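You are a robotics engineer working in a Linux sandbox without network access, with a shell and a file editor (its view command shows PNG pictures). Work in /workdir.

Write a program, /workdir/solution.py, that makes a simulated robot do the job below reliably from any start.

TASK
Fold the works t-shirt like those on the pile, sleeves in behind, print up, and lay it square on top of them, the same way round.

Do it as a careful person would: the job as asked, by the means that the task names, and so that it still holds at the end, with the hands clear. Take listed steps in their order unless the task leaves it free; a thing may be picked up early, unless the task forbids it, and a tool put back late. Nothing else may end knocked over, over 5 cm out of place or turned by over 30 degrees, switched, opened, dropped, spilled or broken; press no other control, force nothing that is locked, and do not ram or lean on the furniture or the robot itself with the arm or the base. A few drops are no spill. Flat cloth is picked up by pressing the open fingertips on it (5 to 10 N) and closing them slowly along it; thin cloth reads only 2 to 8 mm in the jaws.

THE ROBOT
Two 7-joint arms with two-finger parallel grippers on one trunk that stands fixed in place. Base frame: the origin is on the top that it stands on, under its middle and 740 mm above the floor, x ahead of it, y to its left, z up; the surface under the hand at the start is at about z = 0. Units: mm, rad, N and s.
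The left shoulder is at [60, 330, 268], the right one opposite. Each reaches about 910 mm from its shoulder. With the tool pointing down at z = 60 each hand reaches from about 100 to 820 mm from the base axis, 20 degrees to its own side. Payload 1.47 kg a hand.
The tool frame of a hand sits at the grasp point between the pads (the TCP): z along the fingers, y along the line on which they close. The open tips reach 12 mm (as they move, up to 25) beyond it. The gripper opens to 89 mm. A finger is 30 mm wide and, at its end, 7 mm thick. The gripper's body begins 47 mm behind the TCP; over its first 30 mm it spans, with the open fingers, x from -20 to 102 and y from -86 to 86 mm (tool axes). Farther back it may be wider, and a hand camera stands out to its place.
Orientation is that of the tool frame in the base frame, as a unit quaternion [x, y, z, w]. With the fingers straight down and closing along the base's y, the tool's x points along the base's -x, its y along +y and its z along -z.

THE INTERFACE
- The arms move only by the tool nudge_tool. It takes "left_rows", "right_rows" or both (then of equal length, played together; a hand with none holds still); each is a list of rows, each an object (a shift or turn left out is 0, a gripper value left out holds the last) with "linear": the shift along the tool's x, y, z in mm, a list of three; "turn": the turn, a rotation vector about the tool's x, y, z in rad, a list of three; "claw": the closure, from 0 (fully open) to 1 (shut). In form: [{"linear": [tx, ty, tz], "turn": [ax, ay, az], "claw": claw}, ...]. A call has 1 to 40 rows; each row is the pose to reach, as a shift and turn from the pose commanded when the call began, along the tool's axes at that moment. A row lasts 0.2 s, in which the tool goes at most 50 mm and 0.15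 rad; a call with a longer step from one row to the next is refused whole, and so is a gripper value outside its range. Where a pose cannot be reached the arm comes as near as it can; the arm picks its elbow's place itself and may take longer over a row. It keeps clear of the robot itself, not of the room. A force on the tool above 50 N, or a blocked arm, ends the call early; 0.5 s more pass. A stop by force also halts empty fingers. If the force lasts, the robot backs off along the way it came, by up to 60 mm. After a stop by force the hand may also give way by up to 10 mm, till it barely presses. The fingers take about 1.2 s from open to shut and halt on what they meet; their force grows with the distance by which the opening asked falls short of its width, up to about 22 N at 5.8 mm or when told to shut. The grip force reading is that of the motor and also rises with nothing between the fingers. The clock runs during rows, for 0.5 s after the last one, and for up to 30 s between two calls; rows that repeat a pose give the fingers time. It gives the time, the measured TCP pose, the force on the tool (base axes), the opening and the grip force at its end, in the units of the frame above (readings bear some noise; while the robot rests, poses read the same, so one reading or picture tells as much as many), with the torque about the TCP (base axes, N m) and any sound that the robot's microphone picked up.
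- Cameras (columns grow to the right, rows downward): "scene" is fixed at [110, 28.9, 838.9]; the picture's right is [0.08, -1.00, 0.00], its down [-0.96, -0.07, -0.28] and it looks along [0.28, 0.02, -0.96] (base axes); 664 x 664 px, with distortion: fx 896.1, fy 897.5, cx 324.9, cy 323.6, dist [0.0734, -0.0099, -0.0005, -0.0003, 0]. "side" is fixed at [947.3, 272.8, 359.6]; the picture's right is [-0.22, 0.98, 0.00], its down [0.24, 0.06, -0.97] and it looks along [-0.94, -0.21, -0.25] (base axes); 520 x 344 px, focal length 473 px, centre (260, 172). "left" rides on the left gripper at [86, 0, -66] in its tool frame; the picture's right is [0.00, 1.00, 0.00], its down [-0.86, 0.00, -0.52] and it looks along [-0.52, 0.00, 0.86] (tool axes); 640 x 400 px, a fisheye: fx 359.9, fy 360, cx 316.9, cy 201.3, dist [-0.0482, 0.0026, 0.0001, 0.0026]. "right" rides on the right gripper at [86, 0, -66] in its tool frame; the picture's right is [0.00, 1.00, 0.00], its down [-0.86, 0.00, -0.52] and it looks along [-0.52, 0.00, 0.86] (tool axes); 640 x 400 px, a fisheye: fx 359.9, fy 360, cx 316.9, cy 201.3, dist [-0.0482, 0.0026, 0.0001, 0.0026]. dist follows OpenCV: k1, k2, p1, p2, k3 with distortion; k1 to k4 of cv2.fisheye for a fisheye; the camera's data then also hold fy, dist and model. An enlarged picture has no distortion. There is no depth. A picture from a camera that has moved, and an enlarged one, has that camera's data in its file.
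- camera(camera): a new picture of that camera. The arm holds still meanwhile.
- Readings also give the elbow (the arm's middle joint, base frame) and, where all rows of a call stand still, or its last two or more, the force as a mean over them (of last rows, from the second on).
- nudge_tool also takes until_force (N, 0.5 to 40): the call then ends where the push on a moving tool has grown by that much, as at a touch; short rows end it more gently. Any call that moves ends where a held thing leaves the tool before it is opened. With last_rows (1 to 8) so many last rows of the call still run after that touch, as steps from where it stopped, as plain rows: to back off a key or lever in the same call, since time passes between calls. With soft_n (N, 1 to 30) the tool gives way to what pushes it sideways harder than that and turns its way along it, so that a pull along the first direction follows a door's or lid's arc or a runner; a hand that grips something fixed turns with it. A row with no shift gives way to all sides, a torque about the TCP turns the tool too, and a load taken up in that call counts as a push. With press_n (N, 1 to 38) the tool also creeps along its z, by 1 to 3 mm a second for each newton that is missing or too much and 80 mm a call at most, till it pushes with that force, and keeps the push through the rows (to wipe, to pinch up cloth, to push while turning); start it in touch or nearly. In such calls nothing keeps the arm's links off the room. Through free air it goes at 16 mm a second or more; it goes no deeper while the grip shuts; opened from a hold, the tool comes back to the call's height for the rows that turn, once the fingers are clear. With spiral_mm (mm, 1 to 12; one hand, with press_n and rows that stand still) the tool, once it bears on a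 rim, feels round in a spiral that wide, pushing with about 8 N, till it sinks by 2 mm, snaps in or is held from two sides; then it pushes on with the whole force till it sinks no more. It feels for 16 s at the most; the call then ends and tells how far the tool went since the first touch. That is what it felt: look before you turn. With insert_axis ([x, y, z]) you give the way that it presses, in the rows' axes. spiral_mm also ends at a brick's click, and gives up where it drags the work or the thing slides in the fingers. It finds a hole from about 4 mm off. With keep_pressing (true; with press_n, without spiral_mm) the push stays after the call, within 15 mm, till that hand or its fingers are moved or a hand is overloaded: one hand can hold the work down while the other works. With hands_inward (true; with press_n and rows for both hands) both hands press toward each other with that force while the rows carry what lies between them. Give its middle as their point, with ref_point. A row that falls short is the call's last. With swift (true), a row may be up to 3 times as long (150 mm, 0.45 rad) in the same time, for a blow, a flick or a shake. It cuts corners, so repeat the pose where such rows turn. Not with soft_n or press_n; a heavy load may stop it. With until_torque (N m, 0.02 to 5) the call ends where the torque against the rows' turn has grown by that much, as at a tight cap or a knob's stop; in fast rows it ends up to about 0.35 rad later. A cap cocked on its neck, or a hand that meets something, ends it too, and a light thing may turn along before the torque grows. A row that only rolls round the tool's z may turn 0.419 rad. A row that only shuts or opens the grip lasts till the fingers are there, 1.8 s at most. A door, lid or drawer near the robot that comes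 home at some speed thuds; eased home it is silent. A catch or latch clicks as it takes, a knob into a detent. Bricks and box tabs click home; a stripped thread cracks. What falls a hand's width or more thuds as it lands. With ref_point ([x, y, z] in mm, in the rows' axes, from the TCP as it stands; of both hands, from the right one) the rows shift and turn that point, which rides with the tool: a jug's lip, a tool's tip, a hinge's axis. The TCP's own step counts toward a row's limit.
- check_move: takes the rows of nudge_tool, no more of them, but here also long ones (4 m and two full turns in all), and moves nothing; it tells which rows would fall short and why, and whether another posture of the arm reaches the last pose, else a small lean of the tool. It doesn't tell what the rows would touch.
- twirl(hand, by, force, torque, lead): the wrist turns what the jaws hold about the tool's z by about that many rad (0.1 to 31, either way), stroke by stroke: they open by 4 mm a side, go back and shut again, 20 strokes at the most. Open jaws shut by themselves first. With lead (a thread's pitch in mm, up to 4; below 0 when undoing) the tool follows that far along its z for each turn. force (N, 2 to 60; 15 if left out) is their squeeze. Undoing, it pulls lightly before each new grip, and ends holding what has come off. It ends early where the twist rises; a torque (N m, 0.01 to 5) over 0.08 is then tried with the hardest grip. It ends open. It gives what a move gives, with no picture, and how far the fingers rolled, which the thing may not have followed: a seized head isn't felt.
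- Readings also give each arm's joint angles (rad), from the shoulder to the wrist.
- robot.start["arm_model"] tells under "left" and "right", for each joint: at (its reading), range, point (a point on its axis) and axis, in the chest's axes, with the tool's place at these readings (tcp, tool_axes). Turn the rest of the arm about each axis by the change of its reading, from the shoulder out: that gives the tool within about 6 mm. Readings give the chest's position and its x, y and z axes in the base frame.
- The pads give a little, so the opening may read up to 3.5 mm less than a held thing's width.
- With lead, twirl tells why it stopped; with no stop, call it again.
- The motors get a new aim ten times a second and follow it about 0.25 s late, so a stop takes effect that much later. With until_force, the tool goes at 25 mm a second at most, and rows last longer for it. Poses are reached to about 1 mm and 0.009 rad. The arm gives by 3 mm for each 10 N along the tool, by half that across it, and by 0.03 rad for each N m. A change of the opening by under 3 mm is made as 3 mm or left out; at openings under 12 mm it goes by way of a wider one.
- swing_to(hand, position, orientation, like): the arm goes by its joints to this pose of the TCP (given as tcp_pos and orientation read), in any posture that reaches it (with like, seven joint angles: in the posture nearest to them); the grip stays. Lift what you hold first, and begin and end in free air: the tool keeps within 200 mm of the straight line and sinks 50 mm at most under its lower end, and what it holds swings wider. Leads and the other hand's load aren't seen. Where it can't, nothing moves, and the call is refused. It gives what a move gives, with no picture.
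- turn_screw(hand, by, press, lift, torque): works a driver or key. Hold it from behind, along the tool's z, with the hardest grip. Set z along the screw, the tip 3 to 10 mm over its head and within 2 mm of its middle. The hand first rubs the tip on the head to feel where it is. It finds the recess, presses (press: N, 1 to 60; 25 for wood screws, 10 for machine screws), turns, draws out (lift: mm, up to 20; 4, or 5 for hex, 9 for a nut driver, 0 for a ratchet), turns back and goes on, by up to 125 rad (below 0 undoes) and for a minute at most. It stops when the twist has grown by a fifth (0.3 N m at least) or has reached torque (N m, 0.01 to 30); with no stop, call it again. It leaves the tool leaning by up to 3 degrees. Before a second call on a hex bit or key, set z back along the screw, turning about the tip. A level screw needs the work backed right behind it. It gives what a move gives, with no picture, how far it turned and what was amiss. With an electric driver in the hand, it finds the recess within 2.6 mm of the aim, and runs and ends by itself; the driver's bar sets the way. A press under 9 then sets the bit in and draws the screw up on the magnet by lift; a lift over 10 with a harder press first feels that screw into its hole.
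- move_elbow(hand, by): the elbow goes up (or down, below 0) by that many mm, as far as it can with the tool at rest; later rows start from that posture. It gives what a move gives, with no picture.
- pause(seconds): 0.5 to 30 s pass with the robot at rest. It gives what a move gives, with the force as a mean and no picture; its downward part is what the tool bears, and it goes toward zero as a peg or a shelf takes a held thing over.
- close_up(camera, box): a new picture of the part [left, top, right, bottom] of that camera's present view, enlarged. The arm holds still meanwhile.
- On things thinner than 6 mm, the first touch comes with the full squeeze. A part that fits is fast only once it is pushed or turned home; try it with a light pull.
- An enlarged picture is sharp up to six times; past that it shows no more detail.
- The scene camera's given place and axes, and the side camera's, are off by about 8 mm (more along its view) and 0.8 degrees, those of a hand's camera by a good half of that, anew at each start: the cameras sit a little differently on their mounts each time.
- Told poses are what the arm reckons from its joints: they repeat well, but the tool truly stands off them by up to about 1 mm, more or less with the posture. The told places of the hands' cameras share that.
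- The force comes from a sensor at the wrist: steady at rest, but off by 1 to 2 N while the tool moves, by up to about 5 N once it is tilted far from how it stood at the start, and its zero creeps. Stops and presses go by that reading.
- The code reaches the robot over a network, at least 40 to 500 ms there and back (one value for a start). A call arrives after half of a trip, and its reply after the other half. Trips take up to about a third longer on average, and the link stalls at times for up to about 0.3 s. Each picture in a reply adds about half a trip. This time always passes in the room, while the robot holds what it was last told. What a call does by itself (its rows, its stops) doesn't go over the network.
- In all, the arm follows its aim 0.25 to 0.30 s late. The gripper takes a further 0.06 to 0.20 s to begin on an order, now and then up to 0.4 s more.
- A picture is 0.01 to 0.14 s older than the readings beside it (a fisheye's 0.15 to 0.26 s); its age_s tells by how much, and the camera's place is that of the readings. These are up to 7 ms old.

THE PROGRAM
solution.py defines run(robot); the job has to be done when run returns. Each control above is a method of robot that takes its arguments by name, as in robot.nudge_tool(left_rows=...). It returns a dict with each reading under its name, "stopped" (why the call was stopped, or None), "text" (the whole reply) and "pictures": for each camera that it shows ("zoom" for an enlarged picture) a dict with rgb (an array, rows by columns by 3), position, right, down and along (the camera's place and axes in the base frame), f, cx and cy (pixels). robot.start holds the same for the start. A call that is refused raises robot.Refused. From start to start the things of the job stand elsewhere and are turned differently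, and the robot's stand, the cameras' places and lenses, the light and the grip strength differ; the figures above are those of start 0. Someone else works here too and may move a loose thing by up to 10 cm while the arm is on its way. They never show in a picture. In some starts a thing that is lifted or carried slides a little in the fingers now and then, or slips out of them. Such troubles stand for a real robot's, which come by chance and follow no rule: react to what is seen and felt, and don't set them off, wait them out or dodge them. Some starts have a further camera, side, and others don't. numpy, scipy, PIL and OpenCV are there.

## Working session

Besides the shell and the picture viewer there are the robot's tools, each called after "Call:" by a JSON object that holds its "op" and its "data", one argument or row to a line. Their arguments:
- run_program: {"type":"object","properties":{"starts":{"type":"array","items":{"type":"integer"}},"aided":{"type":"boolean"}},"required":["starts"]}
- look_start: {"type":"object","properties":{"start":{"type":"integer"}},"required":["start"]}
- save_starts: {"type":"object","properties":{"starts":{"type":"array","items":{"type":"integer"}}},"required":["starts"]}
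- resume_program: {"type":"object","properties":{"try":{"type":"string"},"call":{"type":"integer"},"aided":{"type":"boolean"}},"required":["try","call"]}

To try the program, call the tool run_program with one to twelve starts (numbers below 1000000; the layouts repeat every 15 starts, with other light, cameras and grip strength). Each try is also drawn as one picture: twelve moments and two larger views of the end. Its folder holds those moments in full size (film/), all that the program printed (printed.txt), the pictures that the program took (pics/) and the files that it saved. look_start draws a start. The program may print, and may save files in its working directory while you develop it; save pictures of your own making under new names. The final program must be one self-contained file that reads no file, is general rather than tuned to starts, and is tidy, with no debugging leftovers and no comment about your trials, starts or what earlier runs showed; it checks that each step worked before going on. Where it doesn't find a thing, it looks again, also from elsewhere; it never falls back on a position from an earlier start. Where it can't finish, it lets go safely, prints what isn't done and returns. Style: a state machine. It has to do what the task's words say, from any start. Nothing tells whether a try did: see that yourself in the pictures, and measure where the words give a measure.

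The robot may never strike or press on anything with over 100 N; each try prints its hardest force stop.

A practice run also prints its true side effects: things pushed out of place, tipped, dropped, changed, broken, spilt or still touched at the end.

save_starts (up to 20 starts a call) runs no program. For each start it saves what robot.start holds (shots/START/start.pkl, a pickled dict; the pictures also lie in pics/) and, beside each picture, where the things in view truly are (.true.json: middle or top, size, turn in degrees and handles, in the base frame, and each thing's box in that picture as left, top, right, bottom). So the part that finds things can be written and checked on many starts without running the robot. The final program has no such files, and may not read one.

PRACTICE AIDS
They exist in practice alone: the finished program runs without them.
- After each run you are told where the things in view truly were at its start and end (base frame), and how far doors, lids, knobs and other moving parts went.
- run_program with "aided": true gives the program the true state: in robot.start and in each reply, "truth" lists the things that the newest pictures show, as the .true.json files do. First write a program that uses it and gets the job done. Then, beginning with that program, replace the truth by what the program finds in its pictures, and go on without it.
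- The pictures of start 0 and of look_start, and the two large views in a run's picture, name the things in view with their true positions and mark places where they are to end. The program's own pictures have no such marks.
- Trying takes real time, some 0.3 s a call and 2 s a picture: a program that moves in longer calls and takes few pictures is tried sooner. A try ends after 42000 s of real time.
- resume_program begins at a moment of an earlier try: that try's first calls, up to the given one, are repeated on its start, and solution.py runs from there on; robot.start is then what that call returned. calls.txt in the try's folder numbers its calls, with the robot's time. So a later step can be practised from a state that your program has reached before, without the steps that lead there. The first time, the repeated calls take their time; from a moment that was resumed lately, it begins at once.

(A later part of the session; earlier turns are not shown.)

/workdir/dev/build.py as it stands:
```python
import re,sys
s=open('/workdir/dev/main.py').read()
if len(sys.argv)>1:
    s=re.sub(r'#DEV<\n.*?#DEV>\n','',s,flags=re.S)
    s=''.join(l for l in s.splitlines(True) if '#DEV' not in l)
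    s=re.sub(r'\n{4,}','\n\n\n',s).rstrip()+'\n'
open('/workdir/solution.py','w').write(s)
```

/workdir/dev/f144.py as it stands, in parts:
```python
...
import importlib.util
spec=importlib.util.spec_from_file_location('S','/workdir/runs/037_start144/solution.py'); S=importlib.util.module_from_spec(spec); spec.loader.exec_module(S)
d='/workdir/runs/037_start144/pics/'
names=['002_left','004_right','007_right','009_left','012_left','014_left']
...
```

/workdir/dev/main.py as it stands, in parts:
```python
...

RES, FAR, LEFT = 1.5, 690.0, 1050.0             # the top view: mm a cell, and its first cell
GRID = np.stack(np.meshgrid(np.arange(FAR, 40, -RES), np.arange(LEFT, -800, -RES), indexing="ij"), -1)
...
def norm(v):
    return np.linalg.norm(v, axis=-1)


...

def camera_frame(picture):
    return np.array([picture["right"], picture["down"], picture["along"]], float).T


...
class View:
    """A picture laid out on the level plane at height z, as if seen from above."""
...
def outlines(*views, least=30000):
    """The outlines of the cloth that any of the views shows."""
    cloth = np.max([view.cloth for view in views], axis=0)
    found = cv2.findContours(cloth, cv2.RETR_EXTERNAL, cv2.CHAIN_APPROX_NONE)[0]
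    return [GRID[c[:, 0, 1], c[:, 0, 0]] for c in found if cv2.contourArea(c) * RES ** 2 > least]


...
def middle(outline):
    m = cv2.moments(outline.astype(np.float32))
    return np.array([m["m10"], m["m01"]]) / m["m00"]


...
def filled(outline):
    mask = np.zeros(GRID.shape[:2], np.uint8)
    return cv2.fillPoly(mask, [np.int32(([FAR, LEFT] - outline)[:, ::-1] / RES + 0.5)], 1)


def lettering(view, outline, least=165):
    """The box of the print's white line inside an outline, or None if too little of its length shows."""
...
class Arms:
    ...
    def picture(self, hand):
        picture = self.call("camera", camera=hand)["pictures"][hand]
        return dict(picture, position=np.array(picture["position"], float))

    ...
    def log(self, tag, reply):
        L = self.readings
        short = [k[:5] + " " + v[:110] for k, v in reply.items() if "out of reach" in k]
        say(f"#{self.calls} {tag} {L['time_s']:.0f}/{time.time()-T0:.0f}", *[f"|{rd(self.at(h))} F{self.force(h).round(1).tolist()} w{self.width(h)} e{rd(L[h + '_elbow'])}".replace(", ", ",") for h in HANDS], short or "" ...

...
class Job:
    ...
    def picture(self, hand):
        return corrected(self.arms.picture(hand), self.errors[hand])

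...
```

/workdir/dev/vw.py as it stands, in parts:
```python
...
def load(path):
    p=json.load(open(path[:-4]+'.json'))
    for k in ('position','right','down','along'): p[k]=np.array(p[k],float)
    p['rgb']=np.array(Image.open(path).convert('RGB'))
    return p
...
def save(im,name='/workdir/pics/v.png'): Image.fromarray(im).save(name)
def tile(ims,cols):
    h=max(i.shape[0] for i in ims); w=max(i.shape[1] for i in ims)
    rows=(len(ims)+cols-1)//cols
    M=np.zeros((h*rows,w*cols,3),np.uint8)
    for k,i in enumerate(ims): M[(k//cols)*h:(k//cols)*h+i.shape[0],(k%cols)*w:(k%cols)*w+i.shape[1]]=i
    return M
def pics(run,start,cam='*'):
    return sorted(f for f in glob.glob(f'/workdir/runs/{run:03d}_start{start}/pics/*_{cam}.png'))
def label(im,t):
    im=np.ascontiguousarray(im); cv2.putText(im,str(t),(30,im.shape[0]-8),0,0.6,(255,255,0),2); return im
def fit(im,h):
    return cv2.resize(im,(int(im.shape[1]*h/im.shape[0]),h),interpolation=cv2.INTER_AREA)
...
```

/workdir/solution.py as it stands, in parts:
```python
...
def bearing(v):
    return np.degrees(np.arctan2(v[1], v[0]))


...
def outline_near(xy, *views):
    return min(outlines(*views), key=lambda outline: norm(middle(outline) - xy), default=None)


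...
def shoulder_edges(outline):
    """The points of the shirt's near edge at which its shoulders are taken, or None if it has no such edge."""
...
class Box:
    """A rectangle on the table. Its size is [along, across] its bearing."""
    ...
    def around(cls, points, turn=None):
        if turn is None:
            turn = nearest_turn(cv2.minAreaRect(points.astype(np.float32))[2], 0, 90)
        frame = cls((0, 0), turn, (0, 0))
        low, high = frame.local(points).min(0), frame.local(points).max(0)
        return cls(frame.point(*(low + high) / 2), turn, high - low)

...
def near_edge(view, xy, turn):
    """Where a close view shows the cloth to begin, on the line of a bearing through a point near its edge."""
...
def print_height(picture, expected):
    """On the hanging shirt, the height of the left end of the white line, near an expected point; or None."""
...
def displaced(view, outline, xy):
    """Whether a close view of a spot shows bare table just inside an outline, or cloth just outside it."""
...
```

Call:
{"op": "save_starts", "data": {
  "starts": [340,341,342,343,344,345,346,347,348,349,350,351,352,353,354,355,356,357,358,359]
}}

```text
shots/340: start.pkl, pics/000_scene.true.json, pics/000_right.true.json, pics/000_left.true.json, pics/000_side.true.json
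shots/341: start.pkl, pics/000_scene.true.json, pics/000_right.true.json, pics/000_left.true.json, pics/000_side.true.json
shots/342: start.pkl, pics/000_scene.true.json, pics/000_right.true.json, pics/000_left.true.json, pics/000_side.true.json
shots/343: start.pkl, pics/000_scene.true.json, pics/000_right.true.json, pics/000_left.true.json, pics/000_side.true.json
shots/344: start.pkl, pics/000_scene.true.json, pics/000_right.true.json, pics/000_left.true.json, pics/000_side.true.json
shots/345: start.pkl, pics/000_scene.true.json, pics/000_right.true.json, pics/000_left.true.json, pics/000_side.true.json
shots/346: start.pkl, pics/000_scene.true.json, pics/000_right.true.json, pics/000_left.true.json, pics/000_side.true.json
shots/347: start.pkl, pics/000_scene.true.json, pics/000_right.true.json, pics/000_left.true.json, pics/000_side.true.json
shots/348: start.pkl, pics/000_scene.true.json, pics/000_right.true.json, pics/000_left.true.json, pics/000_side.true.json
shots/349: start.pkl, pics/000_scene.true.json, pics/000_right.true.json, pics/000_left.true.json, pics/000_side.true.json
shots/350: start.pkl, pics/000_scene.true.json, pics/000_right.true.json, pics/000_left.true.json, pics/000_side.true.json
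shots/351: start.pkl, pics/000_scene.true.json, pics/000_right.true.json, pics/000_left.true.json, pics/000_side.true.json
shots/352: start.pkl, pics/000_scene.true.json, pics/000_right.true.json, pics/000_left.true.json, pics/000_side.true.json
shots/353: start.pkl, pics/000_scene.true.json, pics/000_right.true.json, pics/000_left.true.json, pics/000_side.true.json
shots/354: start.pkl, pics/000_scene.true.json, pics/000_right.true.json, pics/000_left.true.json, pics/000_side.true.json
shots/355: start.pkl, pics/000_scene.true.json, pics/000_right.true.json, pics/000_left.true.json, pics/000_side.true.json
shots/356: start.pkl, pics/000_scene.true.json, pics/000_right.true.json, pics/000_left.true.json, pics/000_side.true.json
shots/357: start.pkl, pics/000_scene.true.json, pics/000_right.true.json, pics/000_left.true.json, pics/000_side.true.json
shots/358: start.pkl, pics/000_scene.true.json, pics/000_right.true.json, pics/000_left.true.json, pics/000_side.true.json
shots/359: start.pkl, pics/000_scene.true.json, pics/000_right.true.json, pics/000_left.true.json, pics/000_side.true.json
```

Call:
{"op": "save_starts", "data": {
  "starts": [360,361,362,363,364,365,366,367,368,369,370,371,372,373,374,375,376,377,378,379]
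}}

```text
shots/360: start.pkl, pics/000_scene.true.json, pics/000_right.true.json, pics/000_left.true.json, pics/000_side.true.json
shots/361: start.pkl, pics/000_scene.true.json, pics/000_right.true.json, pics/000_left.true.json, pics/000_side.true.json
shots/362: start.pkl, pics/000_scene.true.json, pics/000_right.true.json, pics/000_left.true.json, pics/000_side.true.json
shots/363: start.pkl, pics/000_scene.true.json, pics/000_right.true.json, pics/000_left.true.json, pics/000_side.true.json
shots/364: start.pkl, pics/000_scene.true.json, pics/000_right.true.json, pics/000_left.true.json, pics/000_side.true.json
shots/365: start.pkl, pics/000_scene.true.json, pics/000_right.true.json, pics/000_left.true.json, pics/000_side.true.json
shots/366: start.pkl, pics/000_scene.true.json, pics/000_right.true.json, pics/000_left.true.json, pics/000_side.true.json
shots/367: start.pkl, pics/000_scene.true.json, pics/000_right.true.json, pics/000_left.true.json, pics/000_side.true.json
shots/368: start.pkl, pics/000_scene.true.json, pics/000_right.true.json, pics/000_left.true.json, pics/000_side.true.json
shots/369: start.pkl, pics/000_scene.true.json, pics/000_right.true.json, pics/000_left.true.json, pics/000_side.true.json
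shots/370: start.pkl, pics/000_scene.true.json, pics/000_right.true.json, pics/000_left.true.json, pics/000_side.true.json
shots/371: start.pkl, pics/000_scene.true.json, pics/000_right.true.json, pics/000_left.true.json, pics/000_side.true.json
shots/372: start.pkl, pics/000_scene.true.json, pics/000_right.true.json, pics/000_left.true.json, pics/000_side.true.json
shots/373: start.pkl, pics/000_scene.true.json, pics/000_right.true.json, pics/000_left.true.json, pics/000_side.true.json
shots/374: start.pkl, pics/000_scene.true.json, pics/000_right.true.json, pics/000_left.true.json, pics/000_side.true.json
shots/375: start.pkl, pics/000_scene.true.json, pics/000_right.true.json, pics/000_left.true.json, pics/000_side.true.json
shots/376: start.pkl, pics/000_scene.true.json, pics/000_right.true.json, pics/000_left.true.json, pics/000_side.true.json
shots/377: start.pkl, pics/000_scene.true.json, pics/000_right.true.json, pics/000_left.true.json, pics/000_side.true.json
shots/378: start.pkl, pics/000_scene.true.json, pics/000_right.true.json, pics/000_left.true.json, pics/000_side.true.json
shots/379: start.pkl, pics/000_scene.true.json, pics/000_right.true.json, pics/000_left.true.json, pics/000_side.true.json
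```

Call:
{"op": "save_starts", "data": {
  "starts": [380,381,382,383,384,385,386,387,388,389,390,391,392,393,394,395,396,397,398,399]
}}

```text
shots/380: start.pkl, pics/000_scene.true.json, pics/000_right.true.json, pics/000_left.true.json, pics/000_side.true.json
shots/381: start.pkl, pics/000_scene.true.json, pics/000_right.true.json, pics/000_left.true.json, pics/000_side.true.json
shots/382: start.pkl, pics/000_scene.true.json, pics/000_right.true.json, pics/000_left.true.json, pics/000_side.true.json
shots/383: start.pkl, pics/000_scene.true.json, pics/000_right.true.json, pics/000_left.true.json, pics/000_side.true.json
shots/384: start.pkl, pics/000_scene.true.json, pics/000_right.true.json, pics/000_left.true.json, pics/000_side.true.json
shots/385: start.pkl, pics/000_scene.true.json, pics/000_right.true.json, pics/000_left.true.json, pics/000_side.true.json
shots/386: start.pkl, pics/000_scene.true.json, pics/000_right.true.json, pics/000_left.true.json, pics/000_side.true.json
shots/387: start.pkl, pics/000_scene.true.json, pics/000_right.true.json, pics/000_left.true.json, pics/000_side.true.json
shots/388: start.pkl, pics/000_scene.true.json, pics/000_right.true.json, pics/000_left.true.json, pics/000_side.true.json
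shots/389: start.pkl, pics/000_scene.true.json, pics/000_right.true.json, pics/000_left.true.json, pics/000_side.true.json
shots/390: start.pkl, pics/000_scene.true.json, pics/000_right.true.json, pics/000_left.true.json, pics/000_side.true.json
shots/391: start.pkl, pics/000_scene.true.json, pics/000_right.true.json, pics/000_left.true.json, pics/000_side.true.json
shots/392: start.pkl, pics/000_scene.true.json, pics/000_right.true.json, pics/000_left.true.json, pics/000_side.true.json
shots/393: start.pkl, pics/000_scene.true.json, pics/000_right.true.json, pics/000_left.true.json, pics/000_side.true.json
shots/394: start.pkl, pics/000_scene.true.json, pics/000_right.true.json, pics/000_left.true.json, pics/000_side.true.json
shots/395: start.pkl, pics/000_scene.true.json, pics/000_right.true.json, pics/000_left.true.json, pics/000_side.true.json
shots/396: start.pkl, pics/000_scene.true.json, pics/000_right.true.json, pics/000_left.true.json, pics/000_side.true.json
shots/397: start.pkl, pics/000_scene.true.json, pics/000_right.true.json, pics/000_left.true.json, pics/000_side.true.json
shots/398: start.pkl, pics/000_scene.true.json, pics/000_right.true.json, pics/000_left.true.json, pics/000_side.true.json
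shots/399: start.pkl, pics/000_scene.true.json, pics/000_right.true.json, pics/000_left.true.json, pics/000_side.true.json
```

```bash
cd /workdir; cat > dev/cast2.py <<'EOF'
from vw import *
F=sorted(glob.glob('/workdir/shots/*/pics/000_left.png')+glob.glob('/workdir/shots/*/pics/000_right.png')+glob.glob('/workdir/runs/03[3-7]*/pics/000_left.png')+glob.glob('/workdir/runs/03[3-7]*/pics/000_right.png'))
R=[]
for f in F:
    im=np.array(Image.open(f).convert('RGB')).reshape(-1,3).astype(float); l=im.sum(1)
    a,b=np.percentile(l,[75,95]); c=np.median(im[(l>=a)&(l<=b)],0)
    R.append([c.mean(),np.log(c[0]/c[1]),np.log(c[2]/c[1]),(im.max(1)>250).mean()])
R=np.array(R); print(len(F)); print(np.percentile(R,[0,1,5,25,50,75,95,99,100],axis=0).round(2))
d=np.hypot(*(R[:,1:3]-np.median(R[:,1:3],0)).T)
pick=list(np.argsort(-d)[:18])+list(np.argsort(R[:,0])[:6])+list(np.argsort(-R[:,0])[:6])
save(tile([label(fit(load(F[i])['rgb'],160),F[i].split('/')[3][-8:]+F[i].split('_')[-1][0]) for i in pick],6))
EOF
dev/py cast2.py
```

```text
390
[[ 1.0267e+02 -2.0000e-02 -3.6000e-01  0.0000e+00]
 [ 1.3941e+02  2.0000e-02 -2.0000e-01  0.0000e+00]
 [ 1.4900e+02  4.0000e-02 -1.8000e-01  0.0000e+00]
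 [ 1.6100e+02  8.0000e-02 -1.5000e-01  0.0000e+00]
 [ 1.7200e+02  1.0000e-01 -1.2000e-01  0.0000e+00]
 [ 1.8192e+02  1.2000e-01 -1.0000e-01  0.0000e+00]
 [ 1.9970e+02  1.5000e-01 -6.0000e-02  0.0000e+00]
 [ 2.1866e+02  1.8000e-01 -3.0000e-02  6.0000e-02]
 [ 2.5233e+02  5.2000e-01 -2.0000e-02  6.3000e-01]]
```

View /workdir/pics/v.png

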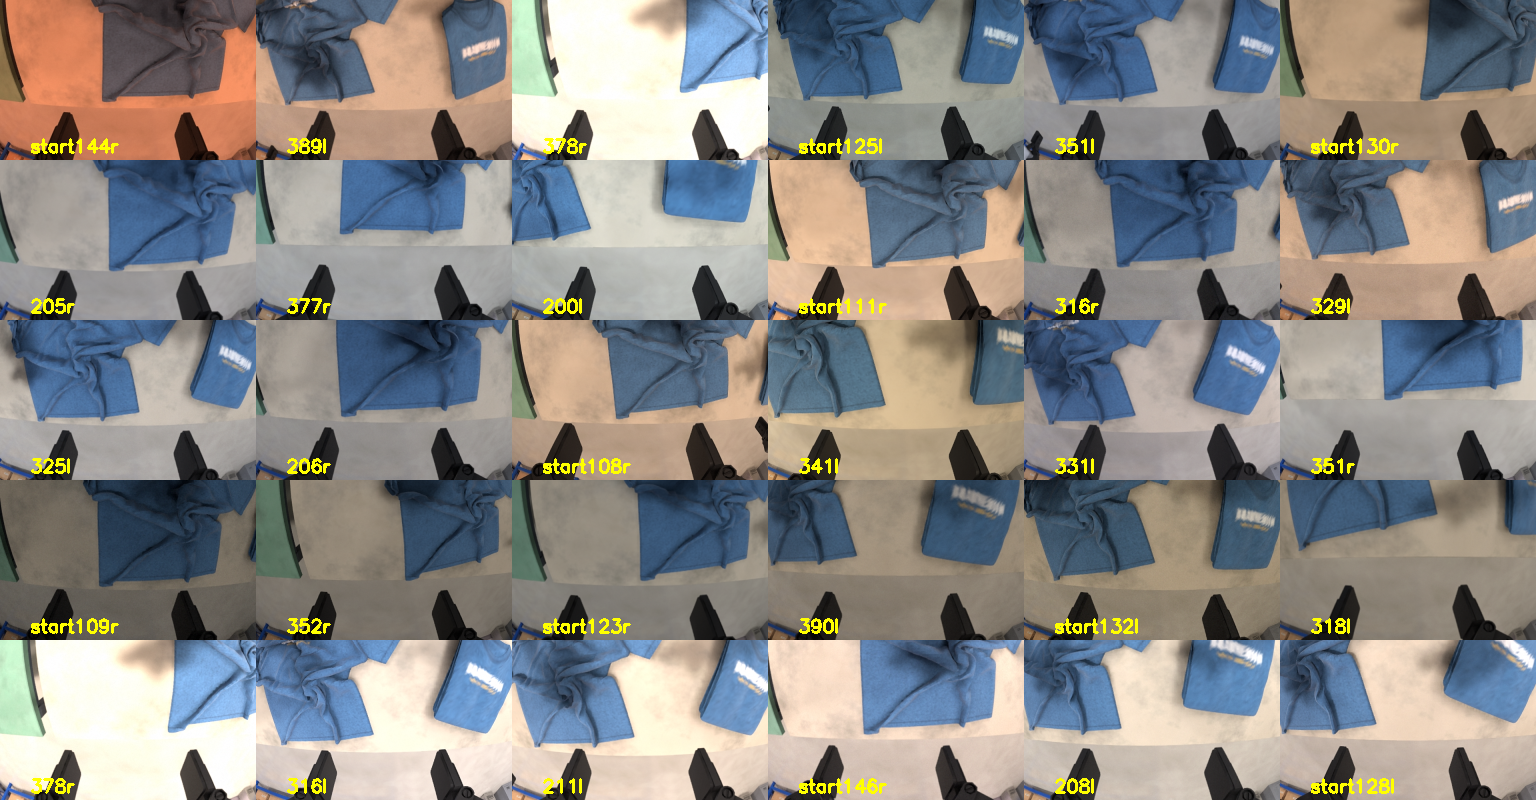

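```bash
cd /workdir; cp dev/main.py dev/main37.py; grep -n "def picture" -A8 dev/main.py | head -30; grep -n "self.trail = None   #" -B6 -A3 dev/main.py
cat > dev/cast3.py <<'EOF'
from vw import *
ims=[]
for cam in ('scene','side'):
    F=sorted(glob.glob(f'/workdir/shots/*/pics/000_{cam}.png')+glob.glob(f'/workdir/runs/03[3-7]*/pics/000_{cam}.png'))
    R=[]
    for f in F:
        im=np.array(Image.open(f).convert('RGB')); g=im.mean(2).astype(np.float32); px=im.reshape(-1,3).astype(float); l=px.sum(1)
        a,b=np.percentile(l,[75,95]); c=np.median(px[(l>=a)&(l<=b)],0)
        R.append([np.log(c.mean()),np.log(c[0]/c[1]),np.log(c[2]/c[1]),np.log(np.median(abs(g-cv2.GaussianBlur(g,(0,0),1)))/c.mean()),np.log(np.percentile(abs(cv2.Laplacian(cv2.GaussianBlur(g,(0,0),1),cv2.CV_32F)),99.5)/c.mean())])
    R=np.array(R); Z=(R-np.median(R,0))/(1.48*np.median(abs(R-np.median(R,0)),0)); print(cam,len(F),Z.min(0).round(1),Z.max(0).round(1))
    for i in np.argsort(-abs(Z).max(1))[:6]:
        ims.append(label(cv2.resize(load(F[i])['rgb'],(260,200),interpolation=cv2.INTER_AREA),F[i].split('/')[3][-3:])); print(F[i].split('/')[3],Z[i].round(1))
save(tile(ims,6))
EOF
dev/py cast3.py
```

```text
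467:    def picture(self, hand):
468-        picture = self.call("camera", camera=hand)["pictures"][hand]
469-        return dict(picture, position=np.array(picture["position"], float))
470-
471-    def hover(self, grips, opening):
472-        """Brings the hands over their grips. A right elbow that reaches far goes out, to leave the left arm room."""
473-        for hand, q in grips.items():
474-            y = max(q[1], 0) if hand == "left" else min(q[1], -100)
475-            self.swing(hand, pose((max(q[0], 280), y), 210, q[3], q[4:]), float(hand == "right" and q[0] > 450))
--
599:    def picture(self, hand):
600-        return corrected(self.arms.picture(hand), self.errors[hand])
601-
602-    def find(self, name, hand, box, z, measure):
603-        """Looks down on a box, and from other places if need be, until measure finds something in the view."""
604-        for offset in ((45, 0), (70, 90), (70, -90), (-20, 0)):
605-            self.arms.swing(hand, from_ahead(hand, box.point(*offset), box.turn, 22))
606-            found = measure(View(self.picture(hand), z))
607-            if found is not None:
367-    """Moves the hands by poses in the base frame and keeps the newest readings."""
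368-
369-    def __init__(self, robot):
370-        self.robot = robot
371-        self.readings = dict(robot.start)
372-        self.yaw = {hand: YAW_MIDDLE[hand] + bearing(self.position(hand) - SHOULDER[hand]) for hand in HANDS}
373:        self.trail = None   # while the hands hold the shirt, the poses that they have gone through
374-        self.calls = 0  #DEV
375-
376-    def call(self, control, **arguments):
scene 195 [-4.2 -3.8 -2.3 -1.5 -3.3] [3.3 2.6 3.8 1.7 2. ]
1 [-4.2 -0.5  0.9  0.2 -0.5]
035_start125 [-4.1 -0.1  0.1  0.8  1.8]
377 [ 1.7 -2.6  3.8 -1.  -1.4]
11 [ 2.2 -3.8  3.4 -0.5  0.8]
318 [-3.5 -0.6  0.4 -0.7  0.2]
13 [ 1.8 -1.7  2.5  1.  -3.3]
side 195 [-4.7 -4.  -3.6 -2.3 -2.2] [4.1 3.5 4.3 2.5 1.8]
033_start99 [-4.7  0.8 -1.  -0.4  0. ]
206 [ 0.3 -2.4  4.3 -1.   0.7]
037_start149 [ 4.1 -1.4  0.9 -0.5 -0.6]
330 [-4.1  0.8  1.4  2.5  1.7]
375 [ 0.9 -4.   1.3  1.2  0.9]
327 [-3.7 -0.1 -1.  -0.1 -0.3]
```

View /workdir/pics/v.png

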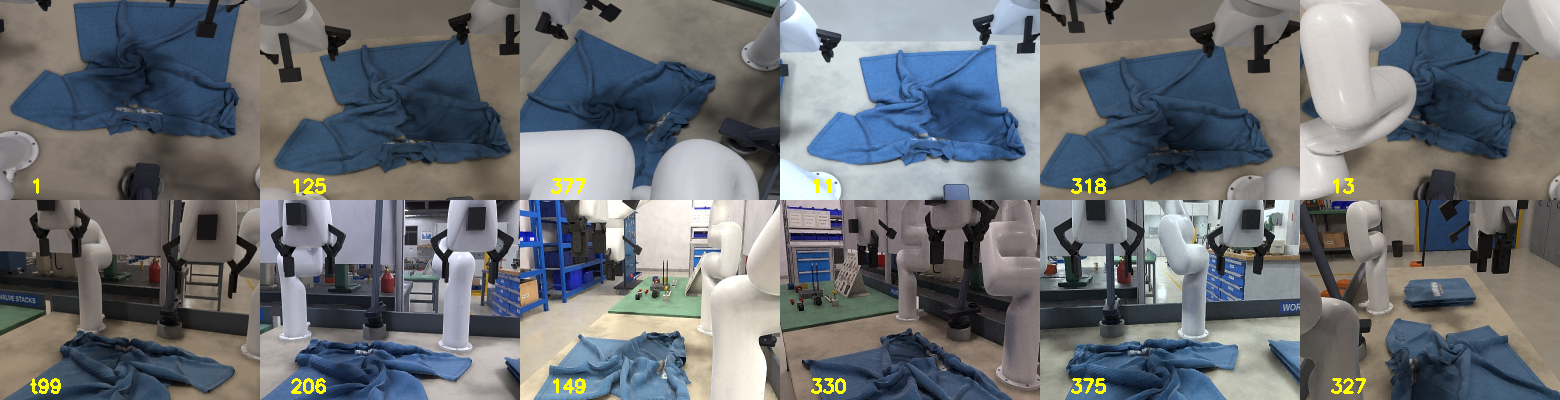

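```bash
cd /workdir; python3 - <<'EOF'
p='dev/main.py'
s=open(p).read()
def rep(a,b):
    global s
    assert s.count(a)==1,(a,s.count(a))
    s=s.replace(a,b)
rep('''        return dict(picture, position=np.array(picture["position"], float))
''','''        if hand not in self.gains:      # a camera's first picture is a wide view of the table
            self.gains[hand] = white_balance(picture["rgb"])
        rgb = np.uint8(np.minimum(picture["rgb"] * self.gains[hand], 255))
        return dict(picture, rgb=rgb, position=np.array(picture["position"], float))
''')
rep('''the poses that they have gone through
''','''the poses that they have gone through
        self.gains = {}     # each hand camera's white balance
''')
rep('''def camera_frame(picture):
''','''def white_balance(rgb):
    """The gains that take out a camera's colour cast, from the brightest large thing in its picture: the table."""
    light = rgb.sum(-1)
    low, high = np.percentile(light, [75, 95])
    table = np.median(rgb[(light >= low) & (light <= high)], axis=0) + 1
    return np.minimum(TABLE_TINT * max(table / TABLE_TINT), 256) / table


def camera_frame(picture):
''')
rep('''RES, FAR, LEFT = 1.5''','''TABLE_TINT = np.array([1.1, 1.0, 0.89])         # the bare table's red, green and blue
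RES, FAR, LEFT = 1.5''')
open(p,'w').write(s)
EOF
python3 dev/build.py final; awk 'length>120' solution.py | wc -l
cat > dev/wb.py <<'EOF'
"""offline check of the white balance: cloth masks and print boxes, raw vs balanced, also under made-up casts"""
from vw import *
import importlib.util
from multiprocessing import Pool
spec=importlib.util.spec_from_file_location('S','/workdir/solution.py'); S=importlib.util.module_from_spec(spec); spec.loader.exec_module(S)
CASTS={'none':(1,1,1),'orange':(1.25,.82,.62),'blue':(.62,.9,1.4),'green':(.75,1.2,.75),'magenta':(1.2,.72,1.2),'over':(1.6,1.6,1.6),'dark':(.55,.55,.55)}
def g(rgb,k): return np.uint8(np.minimum(rgb*np.array(k),255))
def one(a):
    run,s=a; out=[]
    for hand in S.HANDS:
        F=pics(run,s,hand)[1:]; P=[load(f) for f in F]
        raw=[S.View(p,6) for p in P]
        for name,k in CASTS.items():
            if name!='none' and s%4: continue
            G=S.white_balance(g(P[0]['rgb'],k))
            for f,p,r in zip(F,P,raw):
                v=S.View(dict(p,rgb=g(g(p['rgb'],k),G)),6)
                a_,b_=S.outlines(r,least=8000),S.outlines(v,least=8000)
                if not a_: continue
                o=max(a_,key=S.area)
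                if not b_: out.append((name,f,999,0)); continue
                o2=min(b_,key=lambda q:S.norm(S.middle(q)-S.middle(o)))
                d=(S.filled(o)^S.filled(o2)).sum()*2.25/cv2.arcLength(np.float32(o),True)
                l1,l2=S.lettering(r,o),S.lettering(v,o2)
                dl=0 if l1 is None else 99 if l2 is None else S.norm(l1.centre-l2.centre)
                out.append((name,f,d,dl))
    return out
J=[(r,int(f.split('start')[1])) for r in (34,36,37) for f in glob.glob(f'/workdir/runs/{r:03d}_start*') if '144' not in f]
with Pool(os.cpu_count()) as pool: R=sum(pool.map(one,J),[])
for name in CASTS:
    X=[r for r in R if r[0]==name]; d=np.array([r[2:] for r in X])
    print(name,len(X),'edge shift mm p50/95/max',np.percentile(d[:,0],[50,95,100]).round(2),'print shift p95/max',np.percentile(d[:,1],[95,100]).round(1),[r[1][14:] for r in sorted(X,key=lambda r:-r[2])[:2]],[r[1][14:] for r in X if r[3]>5][:4])
EOF
nproc; time dev/py wb.py
sed -i "s#/workdir/runs/037_start144/solution.py#/workdir/solution.py#; s#^d='/workdir/runs/037_start144/pics/'#d='/workdir/runs/037_start144/pics/'\n_load=load; G={'left':S.white_balance(load(d+'002_left.png')['rgb']),'right':S.white_balance(load(d+'004_right.png')['rgb'])}; print(G)\ndef load(f):\n    p=_load(f); return dict(p,rgb=np.uint8(np.minimum(p['rgb']*G[f.split('_')[-1][:-4]],255)))#" dev/f144.py; dev/py f144.py
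```

```text
0
2
none 658 edge shift mm p50/95/max [ 0.25  1.3  50.56] print shift p95/max [ 0.7 99. ] ['037_start147/pics/035_left.png', '034_start108/pics/076_right.png'] ['034_start110/pics/073_left.png', '037_start147/pics/002_left.png', '037_start138/pics/058_left.png']
orange 149 edge shift mm p50/95/max [ 0.31  2.03 56.48] print shift p95/max [ 0.7 99. ] ['036_start128/pics/036_left.png', '036_start128/pics/081_left.png'] ['036_start128/pics/081_left.png', '037_start140/pics/021_left.png', '037_start140/pics/059_left.png']
blue 149 edge shift mm p50/95/max [ 0.62  2.82 29.21] print shift p95/max [  0.9 260.7] ['036_start128/pics/056_left.png', '036_start128/pics/081_left.png'] ['034_start104/pics/094_left.png', '036_start128/pics/056_left.png', '037_start148/pics/058_left.png', '037_start140/pics/021_left.png']
green 149 edge shift mm p50/95/max [ 0.29  1.33 10.3 ] print shift p95/max [ 0.7 99. ] ['034_start108/pics/076_right.png', '036_start132/pics/033_left.png'] ['037_start140/pics/021_left.png']
magenta 149 edge shift mm p50/95/max [0.17 1.07 9.79] print shift p95/max [ 0.7 99. ] ['034_start108/pics/076_right.png', '036_start132/pics/033_left.png'] ['034_start104/pics/094_left.png', '036_start128/pics/047_left.png', '037_start140/pics/021_left.png']
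over 149 edge shift mm p50/95/max [0.12 0.64 4.07] print shift p95/max [99. 99.] ['036_start132/pics/033_left.png', '036_start132/pics/071_left.png'] ['034_start108/pics/002_left.png', '034_start108/pics/063_left.png', '034_start112/pics/061_left.png', '034_start104/pics/063_left.png']
dark 149 edge shift mm p50/95/max [0.25 0.83 9.77] print shift p95/max [0.7 1.4] ['034_start108/pics/076_right.png', '036_start132/pics/033_left.png'] []
{'left': array([1.00887574, 1.        , 1.01433824]), 'right': array([1.        , 1.51724138, 1.93861386])}
{'left': array([ 3.2,  0.9, -3.5,  1.6, -2.1,  4.2]), 'right': array([ 0.3, -4.6, -1.3, -0.2, -5.2,  5. ])}
{'left': array([153. ,  85.5]), 'right': array([ 148.5, -243. ])}
real	1m46.229s
user	3m5.034s
sys	0m11.560s
```

View /workdir/pics/v.png

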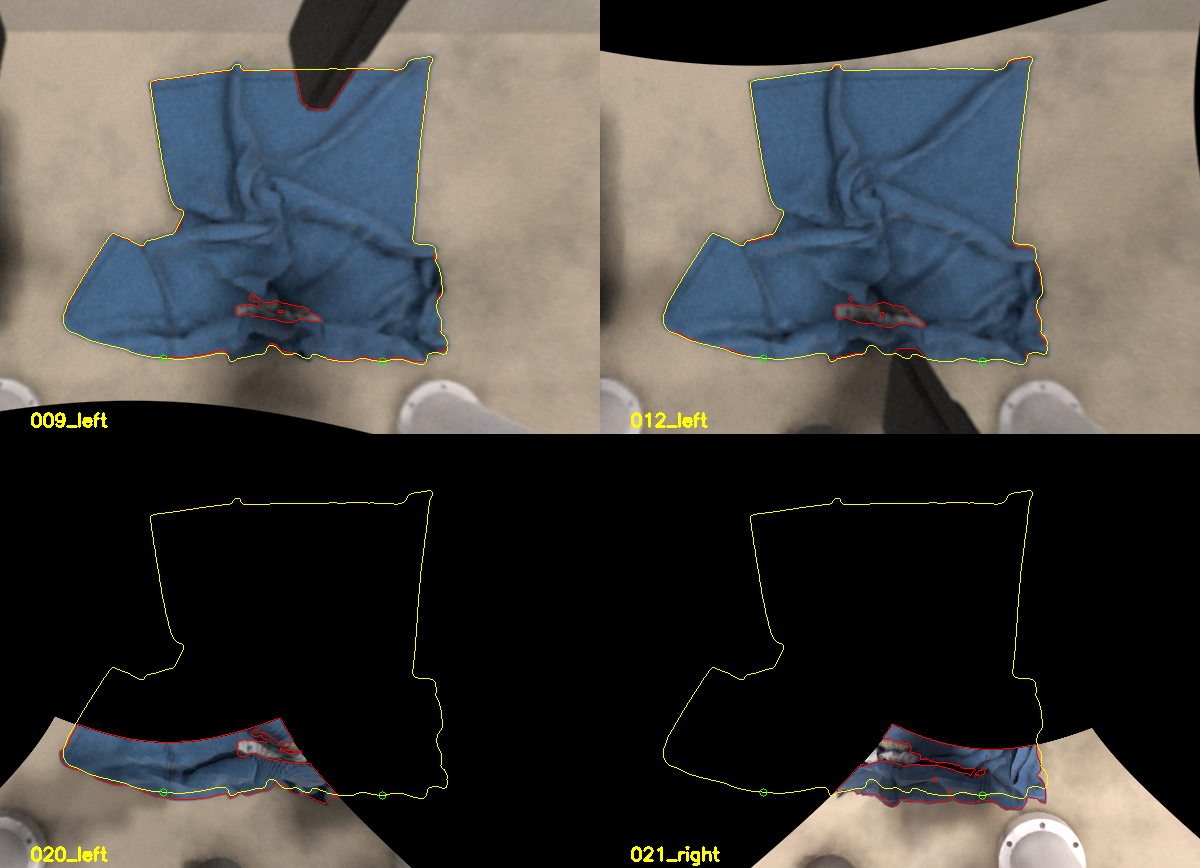

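```bash
cd /workdir; cat > dev/wb2.py <<'EOF'
"""the measures that the program takes, raw vs balanced, under made-up casts"""
from vw import *
import importlib.util
from multiprocessing import Pool
spec=importlib.util.spec_from_file_location('S','/workdir/solution.py'); S=importlib.util.module_from_spec(spec); spec.loader.exec_module(S)
CASTS={'none':(1,1,1),'orange':(1.25,.82,.62),'blue':(.62,.9,1.4),'green':(.75,1.2,.75),'magenta':(1.2,.72,1.2),'over':(1.6,1.6,1.6),'dark':(.55,.55,.55)}
def g(rgb,k): return np.uint8(np.minimum(rgb*np.array(k),255))
def centre(p): return p['position'][:2]+p['along'][:2]*(40-p['position'][2])/p['along'][2]
def one(a):
    run,s=a; res={}
    raw={h:[load(f) for f in pics(run,s,h)[1:]] for h in S.HANDS}
    num={h:[int(os.path.basename(f)[:3]) for f in pics(run,s,h)[1:]] for h in S.HANDS}
    for name,k in [('raw',None)]+list(CASTS.items()):
        if name not in ('raw','none') and s%2: continue
        P={h:raw[h] if k is None else [dict(p,rgb=g(g(p['rgb'],k),S.white_balance(g(raw[h][0]['rgb'],k)))) for p in raw[h]] for h in S.HANDS}
        low={h:[i for i,p in enumerate(P[h]) if p['position'][2]<300] for h in S.HANDS}
        i=low['left'][0]; m={}
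        o=S.outline_near(np.array([330,0]),*[S.View(p,6) for p in P['left'][i-3:i-1]]); e=S.shoulder_edges(o)
        turn=S.bearing(e['left']-e['right'])-90
        for h in S.HANDS:
            p=P[h][low[h][0]]; v=S.View(p,6)
            m['disp1'+h]=100*S.displaced(v,o,e[h]); m['edge'+h]=S.near_edge(v,e[h],turn)[0]
        hang=P['left'][i+1]; ph=S.print_height(hang,np.r_[S.COLLAR_AT+(75,S.PRINT_U),614-29]); m['hang']=ph or 0
        p=[p for p in P['right'] if p['position'][2]>480][-1]; v=S.View(p,10); o=S.outline_near(np.array([400,-300]),v); L=S.lettering(v,o)
        m['half']=L.centre[0] if L else 0; m['halfturn']=L.turn if L else 99; m['halffar']=o[:,0].max()
        for h in S.HANDS:
            p=P[h][low[h][-1] if h=='right' else max(j for j in low[h] if num[h][j]<num['right'][low['right'][-1]])]
            m['disp2'+h]=100*S.displaced(S.View(p,8),o,p['position'][:2]-(86,0))
        p=P['left'][-1]; v=S.View(p,56); o=S.outline_near(centre(p),v); L=S.lettering(v,o)
        m['stack']=L.centre[1] if L else 0; m['len'],m['wid']=S.Box.around(o).size
        res[name]=m
    return s,res
J=[(r,int(f.split('start')[1])) for r in (36,37) for f in glob.glob(f'/workdir/runs/{r:03d}_start*') if '144' not in f]
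with Pool(2) as pool: R=pool.map(one,J)
for name in CASTS:
    X=[(s,r) for s,r in R if name in r]
    print(name,len(X),{k:round(float(max(abs(r[name][k]-r['raw'][k]) for s,r in X)),1) for k in X[0][1]['raw']})
    print('    ',[(s,k,round(float(r['raw'][k])),round(float(r[name][k]))) for s,r in X for k in r['raw'] if abs(r[name][k]-r['raw'][k])>6])
EOF
time dev/py wb2.py
```

```text
none 23 {'disp1left': 0.0, 'edgeleft': 1.5, 'disp1right': 0.0, 'edgeright': 1.5, 'hang': 2.4, 'half': 0.7, 'halfturn': 0.4, 'halffar': 1.5, 'disp2left': 0.0, 'disp2right': 0.0, 'stack': 0.7, 'len': 2.1, 'wid': 4.2}
     []
orange 11 {'disp1left': 0.0, 'edgeleft': 1.5, 'disp1right': 100.0, 'edgeright': 4.5, 'hang': 2.6, 'half': 0.8, 'halfturn': 0.4, 'halffar': 3.0, 'disp2left': 0.0, 'disp2right': 100.0, 'stack': 0.7, 'len': 2.6, 'wid': 2.5}
     [(146, 'disp1right', 0, 100), (146, 'disp2right', 0, 100)]
blue 11 {'disp1left': 0.0, 'edgeleft': 1.5, 'disp1right': 100.0, 'edgeright': 3.0, 'hang': 3.5, 'half': 0.7, 'halfturn': 0.3, 'halffar': 72.0, 'disp2left': 100.0, 'disp2right': 0.0, 'stack': 0.7, 'len': 5.7, 'wid': 5.2}
     [(138, 'disp1right', 0, 100), (146, 'disp1right', 0, 100), (146, 'halffar', 572, 644), (146, 'disp2left', 0, 100)]
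green 11 {'disp1left': 0.0, 'edgeleft': 1.5, 'disp1right': 0.0, 'edgeright': 1.5, 'hang': 2.2, 'half': 0.7, 'halfturn': 0.3, 'halffar': 1.5, 'disp2left': 0.0, 'disp2right': 0.0, 'stack': 0.7, 'len': 2.7, 'wid': 2.0}
     []
magenta 11 {'disp1left': 0.0, 'edgeleft': 0.6, 'disp1right': 0.0, 'edgeright': 1.5, 'hang': 1.7, 'half': 0.7, 'halfturn': 0.3, 'halffar': 1.5, 'disp2left': 0.0, 'disp2right': 0.0, 'stack': 0.7, 'len': 1.4, 'wid': 1.6}
     []
over 11 {'disp1left': 0.0, 'edgeleft': 0.6, 'disp1right': 0.0, 'edgeright': 1.5, 'hang': 570.9, 'half': 0.7, 'halfturn': 0.4, 'halffar': 1.5, 'disp2left': 0.0, 'disp2right': 0.0, 'stack': 3.2, 'len': 1.5, 'wid': 1.7}
     [(128, 'hang', 571, 0)]
dark 11 {'disp1left': 0.0, 'edgeleft': 1.5, 'disp1right': 0.0, 'edgeright': 1.5, 'hang': 3.2, 'half': 0.7, 'halfturn': 0.3, 'halffar': 1.5, 'disp2left': 0.0, 'disp2right': 0.0, 'stack': 0.7, 'len': 1.5, 'wid': 1.3}
     []
real	1m4.591s
user	1m51.399s
sys	0m7.782s
```

```bash
cd /workdir; python3 dev/build.py final; python3 -m py_compile solution.py; grep -c -i "#dev\|truth" solution.py; cp dev/main.py dev/main38.py
```

```text
0
```

Call:
{"op": "run_program", "data": {
  "starts": [144,378,150,151,152,153,154,155,156,157,158,159]
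}}

```text
start 144: the program ran to its end; ended at 156 s after 77 calls; force stops 0; side effects: none; picture: runs/043_start144/film.png
truly, at the start (base frame, mm): blue works t-shirt middle [325.0, -90.0, 12.0], its own corners (two of the hem, then the upper outer ends) [[606.0, -318.0, 10.0], [570.0, 110.0, 2.0], [192.0, 228.0, 7.0], [186.0, -301.0, 40.0]], the middle of its top edge [178.0, -70.0, 2.0], 56% lying open
truly, at the end (base frame, mm): blue works t-shirt middle [359.0, 477.0, 51.0], its own corners (two of the hem, then the upper outer ends) [[269.0, 470.0, 45.0], [255.0, 535.0, 45.0], [287.0, 436.0, 58.0], [280.0, 522.0, 40.0]], the middle of its top edge [180.0, 471.0, 41.0], 29% lying open; folded works t-shirt middle [345.0, 472.0, 29.0], turned 93.0 degrees; folded works t-shirt middle [329.0, 472.0, 9.0], turned 91.0 degrees
Done: the shirt lies folded on the pile.

start 378: the program ran to its end; ended at 170 s after 76 calls; force stops 0; side effects: none; picture: runs/043_start378/film.png
truly, at the start (base frame, mm): blue works t-shirt middle [308.0, -146.0, 12.0], its own corners (two of the hem, then the upper outer ends) [[613.0, -341.0, 10.0], [528.0, 81.0, 2.0], [139.0, 154.0, 7.0], [194.0, -372.0, 40.0]], the middle of its top edge [159.0, -143.0, 2.0], 56% lying open
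truly, at the end (base frame, mm): blue works t-shirt middle [379.0, 410.0, 51.0], its own corners (two of the hem, then the upper outer ends) [[278.0, 387.0, 45.0], [253.0, 441.0, 44.0], [314.0, 364.0, 57.0], [291.0, 452.0, 43.0]], the middle of its top edge [198.0, 391.0, 41.0], 29% lying open; folded works t-shirt middle [366.0, 403.0, 29.0], turned 99.0 degrees; folded works t-shirt middle [350.0, 395.0, 9.0], turned 97.0 degrees
Done: the shirt lies folded on the pile.

start 150: the program ran to its end; ended at 160 s after 78 calls; force stops 0; side effects: none; picture: runs/043_start150/film.png
truly, at the start (base frame, mm): blue works t-shirt middle [329.0, 128.0, 12.0], its own corners (two of the hem, then the upper outer ends) [[611.0, -99.0, 10.0], [572.0, 330.0, 2.0], [193.0, 444.0, 7.0], [191.0, -84.0, 40.0]], the middle of its top edge [181.0, 147.0, 2.0], 56% lying open; folded works t-shirt middle [397.0, 670.0, 29.0], turned 82.0 degrees; folded works t-shirt middle [382.0, 682.0, 9.0], turned 80.0 degrees
truly, at the end (base frame, mm): blue works t-shirt middle [407.0, 679.0, 52.0], its own corners (two of the hem, then the upper outer ends) [[301.0, 695.0, 53.0], [292.0, 767.0, 45.0], [341.0, 644.0, 55.0], [340.0, 733.0, 40.0]], the middle of its top edge [233.0, 688.0, 41.0], 28% lying open; yellow hex key middle [330.0, -780.0, 45.0], turned 90.0 degrees; folded works t-shirt middle [399.0, 674.0, 29.0], turned 85.0 degrees
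Done: the shirt lies folded on the pile.

start 151: the program ran to its end; ended at 137 s after 79 calls; force stops 0; side effects: none; picture: runs/043_start151/film.png
truly, at the start (base frame, mm): blue works t-shirt middle [327.0, 36.0, 12.0], its own corners (two of the hem, then the upper outer ends) [[621.0, -175.0, 10.0], [560.0, 250.0, 2.0], [176.0, 345.0, 7.0], [201.0, -183.0, 40.0]], the middle of its top edge [179.0, 47.0, 2.0], 56% lying open; folded works t-shirt middle [350.0, 608.0, 29.0], turned 75.0 degrees
truly, at the end (base frame, mm): blue works t-shirt middle [375.0, 613.0, 51.0], its own corners (two of the hem, then the upper outer ends) [[263.0, 606.0, 45.0], [269.0, 676.0, 47.0], [294.0, 579.0, 54.0], [300.0, 653.0, 40.0]], the middle of its top edge [199.0, 653.0, 41.0], 29% lying open; folded works t-shirt middle [363.0, 611.0, 29.0], turned 77.0 degrees; folded works t-shirt middle [350.0, 614.0, 9.0], turned 75.0 degrees; yellow hex key middle [330.0, -830.0, 45.0], turned 90.0 degrees
Done: the shirt lies folded on the pile.

start 152: the program ran to its end; ended at 148 s after 78 calls; force stops 0; side effects: none; picture: runs/043_start152/film.png
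truly, at the start (base frame, mm): blue works t-shirt middle [319.0, 43.0, 12.0], its own corners (two of the hem, then the upper outer ends) [[592.0, -194.0, 10.0], [570.0, 236.0, 2.0], [196.0, 365.0, 7.0], [173.0, -164.0, 40.0]], the middle of its top edge [172.0, 68.0, 2.0], 56% lying open; folded works t-shirt middle [311.0, 610.0, 29.0], turned 99.0 degrees; folded works t-shirt middle [295.0, 606.0, 9.0], turned 96.0 degrees
truly, at the end (base frame, mm): blue works t-shirt middle [325.0, 612.0, 52.0], its own corners (two of the hem, then the upper outer ends) [[203.0, 570.0, 46.0], [197.0, 625.0, 41.0], [267.0, 562.0, 51.0], [247.0, 628.0, 40.0]], the middle of its top edge [158.0, 589.0, 41.0], 28% lying open; folded works t-shirt middle [318.0, 609.0, 29.0], turned 101.0 degrees; folded works t-shirt middle [303.0, 603.0, 9.0], turned 99.0 degrees; yellow hex key middle [330.0, -830.0, 45.0], turned 90.0 degrees
Done: the shirt lies folded on the pile.

start 153: the program ran to its end; ended at 145 s after 76 calls; force stops 0; side effects: none; picture: runs/043_start153/film.png
truly, at the start (base frame, mm): blue works t-shirt middle [308.0, -146.0, 12.0], its own corners (two of the hem, then the upper outer ends) [[613.0, -341.0, 10.0], [528.0, 81.0, 2.0], [139.0, 154.0, 7.0], [194.0, -372.0, 40.0]], the middle of its top edge [159.0, -143.0, 2.0], 56% lying open
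truly, at the end (base frame, mm): blue works t-shirt middle [376.0, 408.0, 51.0], its own corners (two of the hem, then the upper outer ends) [[271.0, 394.0, 47.0], [264.0, 468.0, 45.0], [318.0, 355.0, 51.0], [300.0, 424.0, 40.0]], the middle of its top edge [197.0, 384.0, 41.0], 29% lying open; folded works t-shirt middle [366.0, 403.0, 29.0], turned 99.0 degrees; folded works t-shirt middle [351.0, 395.0, 9.0], turned 97.0 degrees
Done: the shirt lies folded on the pile.

start 154: the program ran to its end; ended at 134 s after 77 calls; force stops 0; side effects: none; picture: runs/043_start154/film.png
truly, at the start (base frame, mm): blue works t-shirt middle [333.0, 86.0, 12.0], its own corners (two of the hem, then the upper outer ends) [[620.0, -135.0, 10.0], [573.0, 292.0, 2.0], [192.0, 400.0, 7.0], [199.0, -129.0, 40.0]], the middle of its top edge [185.0, 102.0, 2.0], 57% lying open; folded works t-shirt middle [335.0, 588.0, 29.0], turned 88.0 degrees; folded works t-shirt middle [318.0, 599.0, 9.0], turned 86.0 degrees
truly, at the end (base frame, mm): blue works t-shirt middle [357.0, 594.0, 52.0], its own corners (two of the hem, then the upper outer ends) [[257.0, 591.0, 52.0], [248.0, 663.0, 44.0], [293.0, 550.0, 56.0], [291.0, 611.0, 40.0]], the middle of its top edge [183.0, 590.0, 41.0], 29% lying open; folded works t-shirt middle [325.0, 594.0, 9.0], turned 88.0 degrees; yellow hex key middle [330.0, -830.0, 45.0], turned 90.0 degrees
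Done: the shirt lies folded on the pile.

start 155: the program ran to its end; ended at 152 s after 79 calls; force stops 0; side effects: none; picture: runs/043_start155/film.png
truly, at the start (base frame, mm): blue works t-shirt middle [345.0, 77.0, 12.0], its own corners (two of the hem, then the upper outer ends) [[637.0, -137.0, 10.0], [580.0, 289.0, 2.0], [197.0, 388.0, 7.0], [216.0, -137.0, 40.0]], the middle of its top edge [197.0, 90.0, 2.0], 57% lying open; folded works t-shirt middle [360.0, 627.0, 29.0], turned 88.0 degrees
truly, at the end (base frame, mm): blue works t-shirt middle [375.0, 633.0, 52.0], its own corners (two of the hem, then the upper outer ends) [[281.0, 638.0, 58.0], [280.0, 710.0, 45.0], [309.0, 602.0, 55.0], [288.0, 685.0, 40.0]], the middle of its top edge [193.0, 639.0, 41.0], 30% lying open; yellow hex key middle [330.0, -830.0, 45.0], turned 90.0 degrees
Done: the shirt lies folded on the pile.

start 156: the program ran to its end; ended at 169 s after 79 calls; force stops 0; side effects: none; picture: runs/043_start156/film.png
truly, at the start (base frame, mm): blue works t-shirt middle [343.0, 70.0, 12.0], its own corners (two of the hem, then the upper outer ends) [[642.0, -133.0, 10.0], [570.0, 291.0, 2.0], [183.0, 375.0, 7.0], [222.0, -152.0, 41.0]], the middle of its top edge [194.0, 78.0, 2.0], 57% lying open
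truly, at the end (base frame, mm): blue works t-shirt middle [394.0, 633.0, 52.0], its own corners (two of the hem, then the upper outer ends) [[253.0, 590.0, 41.0], [300.0, 674.0, 54.0], [329.0, 596.0, 60.0], [342.0, 684.0, 42.0]], the middle of its top edge [230.0, 647.0, 43.0], 28% lying open; folded works t-shirt middle [392.0, 631.0, 29.0], turned 86.0 degrees; yellow hex key middle [330.0, -830.0, 45.0], turned 90.0 degrees
Done: the shirt lies folded on the pile.

start 157: the program ran to its end; ended at 162 s after 78 calls; force stops 0; side effects: none; picture: runs/043_start157/film.png
truly, at the start (base frame, mm): blue works t-shirt middle [320.0, -158.0, 12.0], its own corners (two of the hem, then the upper outer ends) [[641.0, -324.0, 10.0], [519.0, 88.0, 2.0], [125.0, 126.0, 7.0], [226.0, -393.0, 41.0]], the middle of its top edge [172.0, -168.0, 2.0], 56% lying open
truly, at the end (base frame, mm): blue works t-shirt middle [406.0, 443.0, 52.0], its own corners (two of the hem, then the upper outer ends) [[318.0, 386.0, 50.0], [300.0, 437.0, 46.0], [353.0, 368.0, 60.0], [339.0, 476.0, 48.0]], the middle of its top edge [245.0, 389.0, 41.0], 28% lying open; folded works t-shirt middle [395.0, 433.0, 29.0], turned 109.0 degrees; folded works t-shirt middle [381.0, 433.0, 9.0], turned 107.0 degrees
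Done: the shirt lies folded on the pile.

start 158: the program ran to its end; ended at 149 s after 78 calls; force stops 0; side effects: none; picture: runs/043_start158/film.png
truly, at the start (base frame, mm): blue works t-shirt middle [348.0, 75.0, 12.0], its own corners (two of the hem, then the upper outer ends) [[635.0, -146.0, 10.0], [588.0, 281.0, 2.0], [207.0, 389.0, 7.0], [215.0, -140.0, 40.0]], the middle of its top edge [200.0, 91.0, 2.0], 57% lying open
truly, at the end (base frame, mm): blue works t-shirt middle [380.0, 618.0, 51.0], its own corners (two of the hem, then the upper outer ends) [[282.0, 645.0, 50.0], [285.0, 697.0, 47.0], [304.0, 587.0, 55.0], [305.0, 692.0, 40.0]], the middle of its top edge [217.0, 676.0, 41.0], 28% lying open; folded works t-shirt middle [378.0, 616.0, 29.0], turned 75.0 degrees; folded works t-shirt middle [365.0, 618.0, 9.0], turned 73.0 degrees; yellow hex key middle [330.0, -830.0, 45.0], turned 90.0 degrees
Done: the shirt lies folded on the pile.

start 159: the program ran to its end; ended at 141 s after 77 calls; force stops 0; side effects: none; picture: runs/043_start159/film.png
truly, at the start (base frame, mm): blue works t-shirt middle [325.0, -90.0, 12.0], its own corners (two of the hem, then the upper outer ends) [[606.0, -318.0, 10.0], [570.0, 110.0, 2.0], [192.0, 228.0, 7.0], [186.0, -301.0, 40.0]], the middle of its top edge [178.0, -70.0, 2.0], 56% lying open
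truly, at the end (base frame, mm): blue works t-shirt middle [357.0, 474.0, 52.0], its own corners (two of the hem, then the upper outer ends) [[247.0, 450.0, 51.0], [246.0, 506.0, 47.0], [293.0, 460.0, 62.0], [281.0, 501.0, 41.0]], the middle of its top edge [183.0, 467.0, 41.0], 29% lying open; folded works t-shirt middle [346.0, 468.0, 29.0], turned 93.0 degrees; folded works t-shirt middle [330.0, 468.0, 9.0], turned 91.0 degrees
Done: the shirt lies folded on the pile.
```

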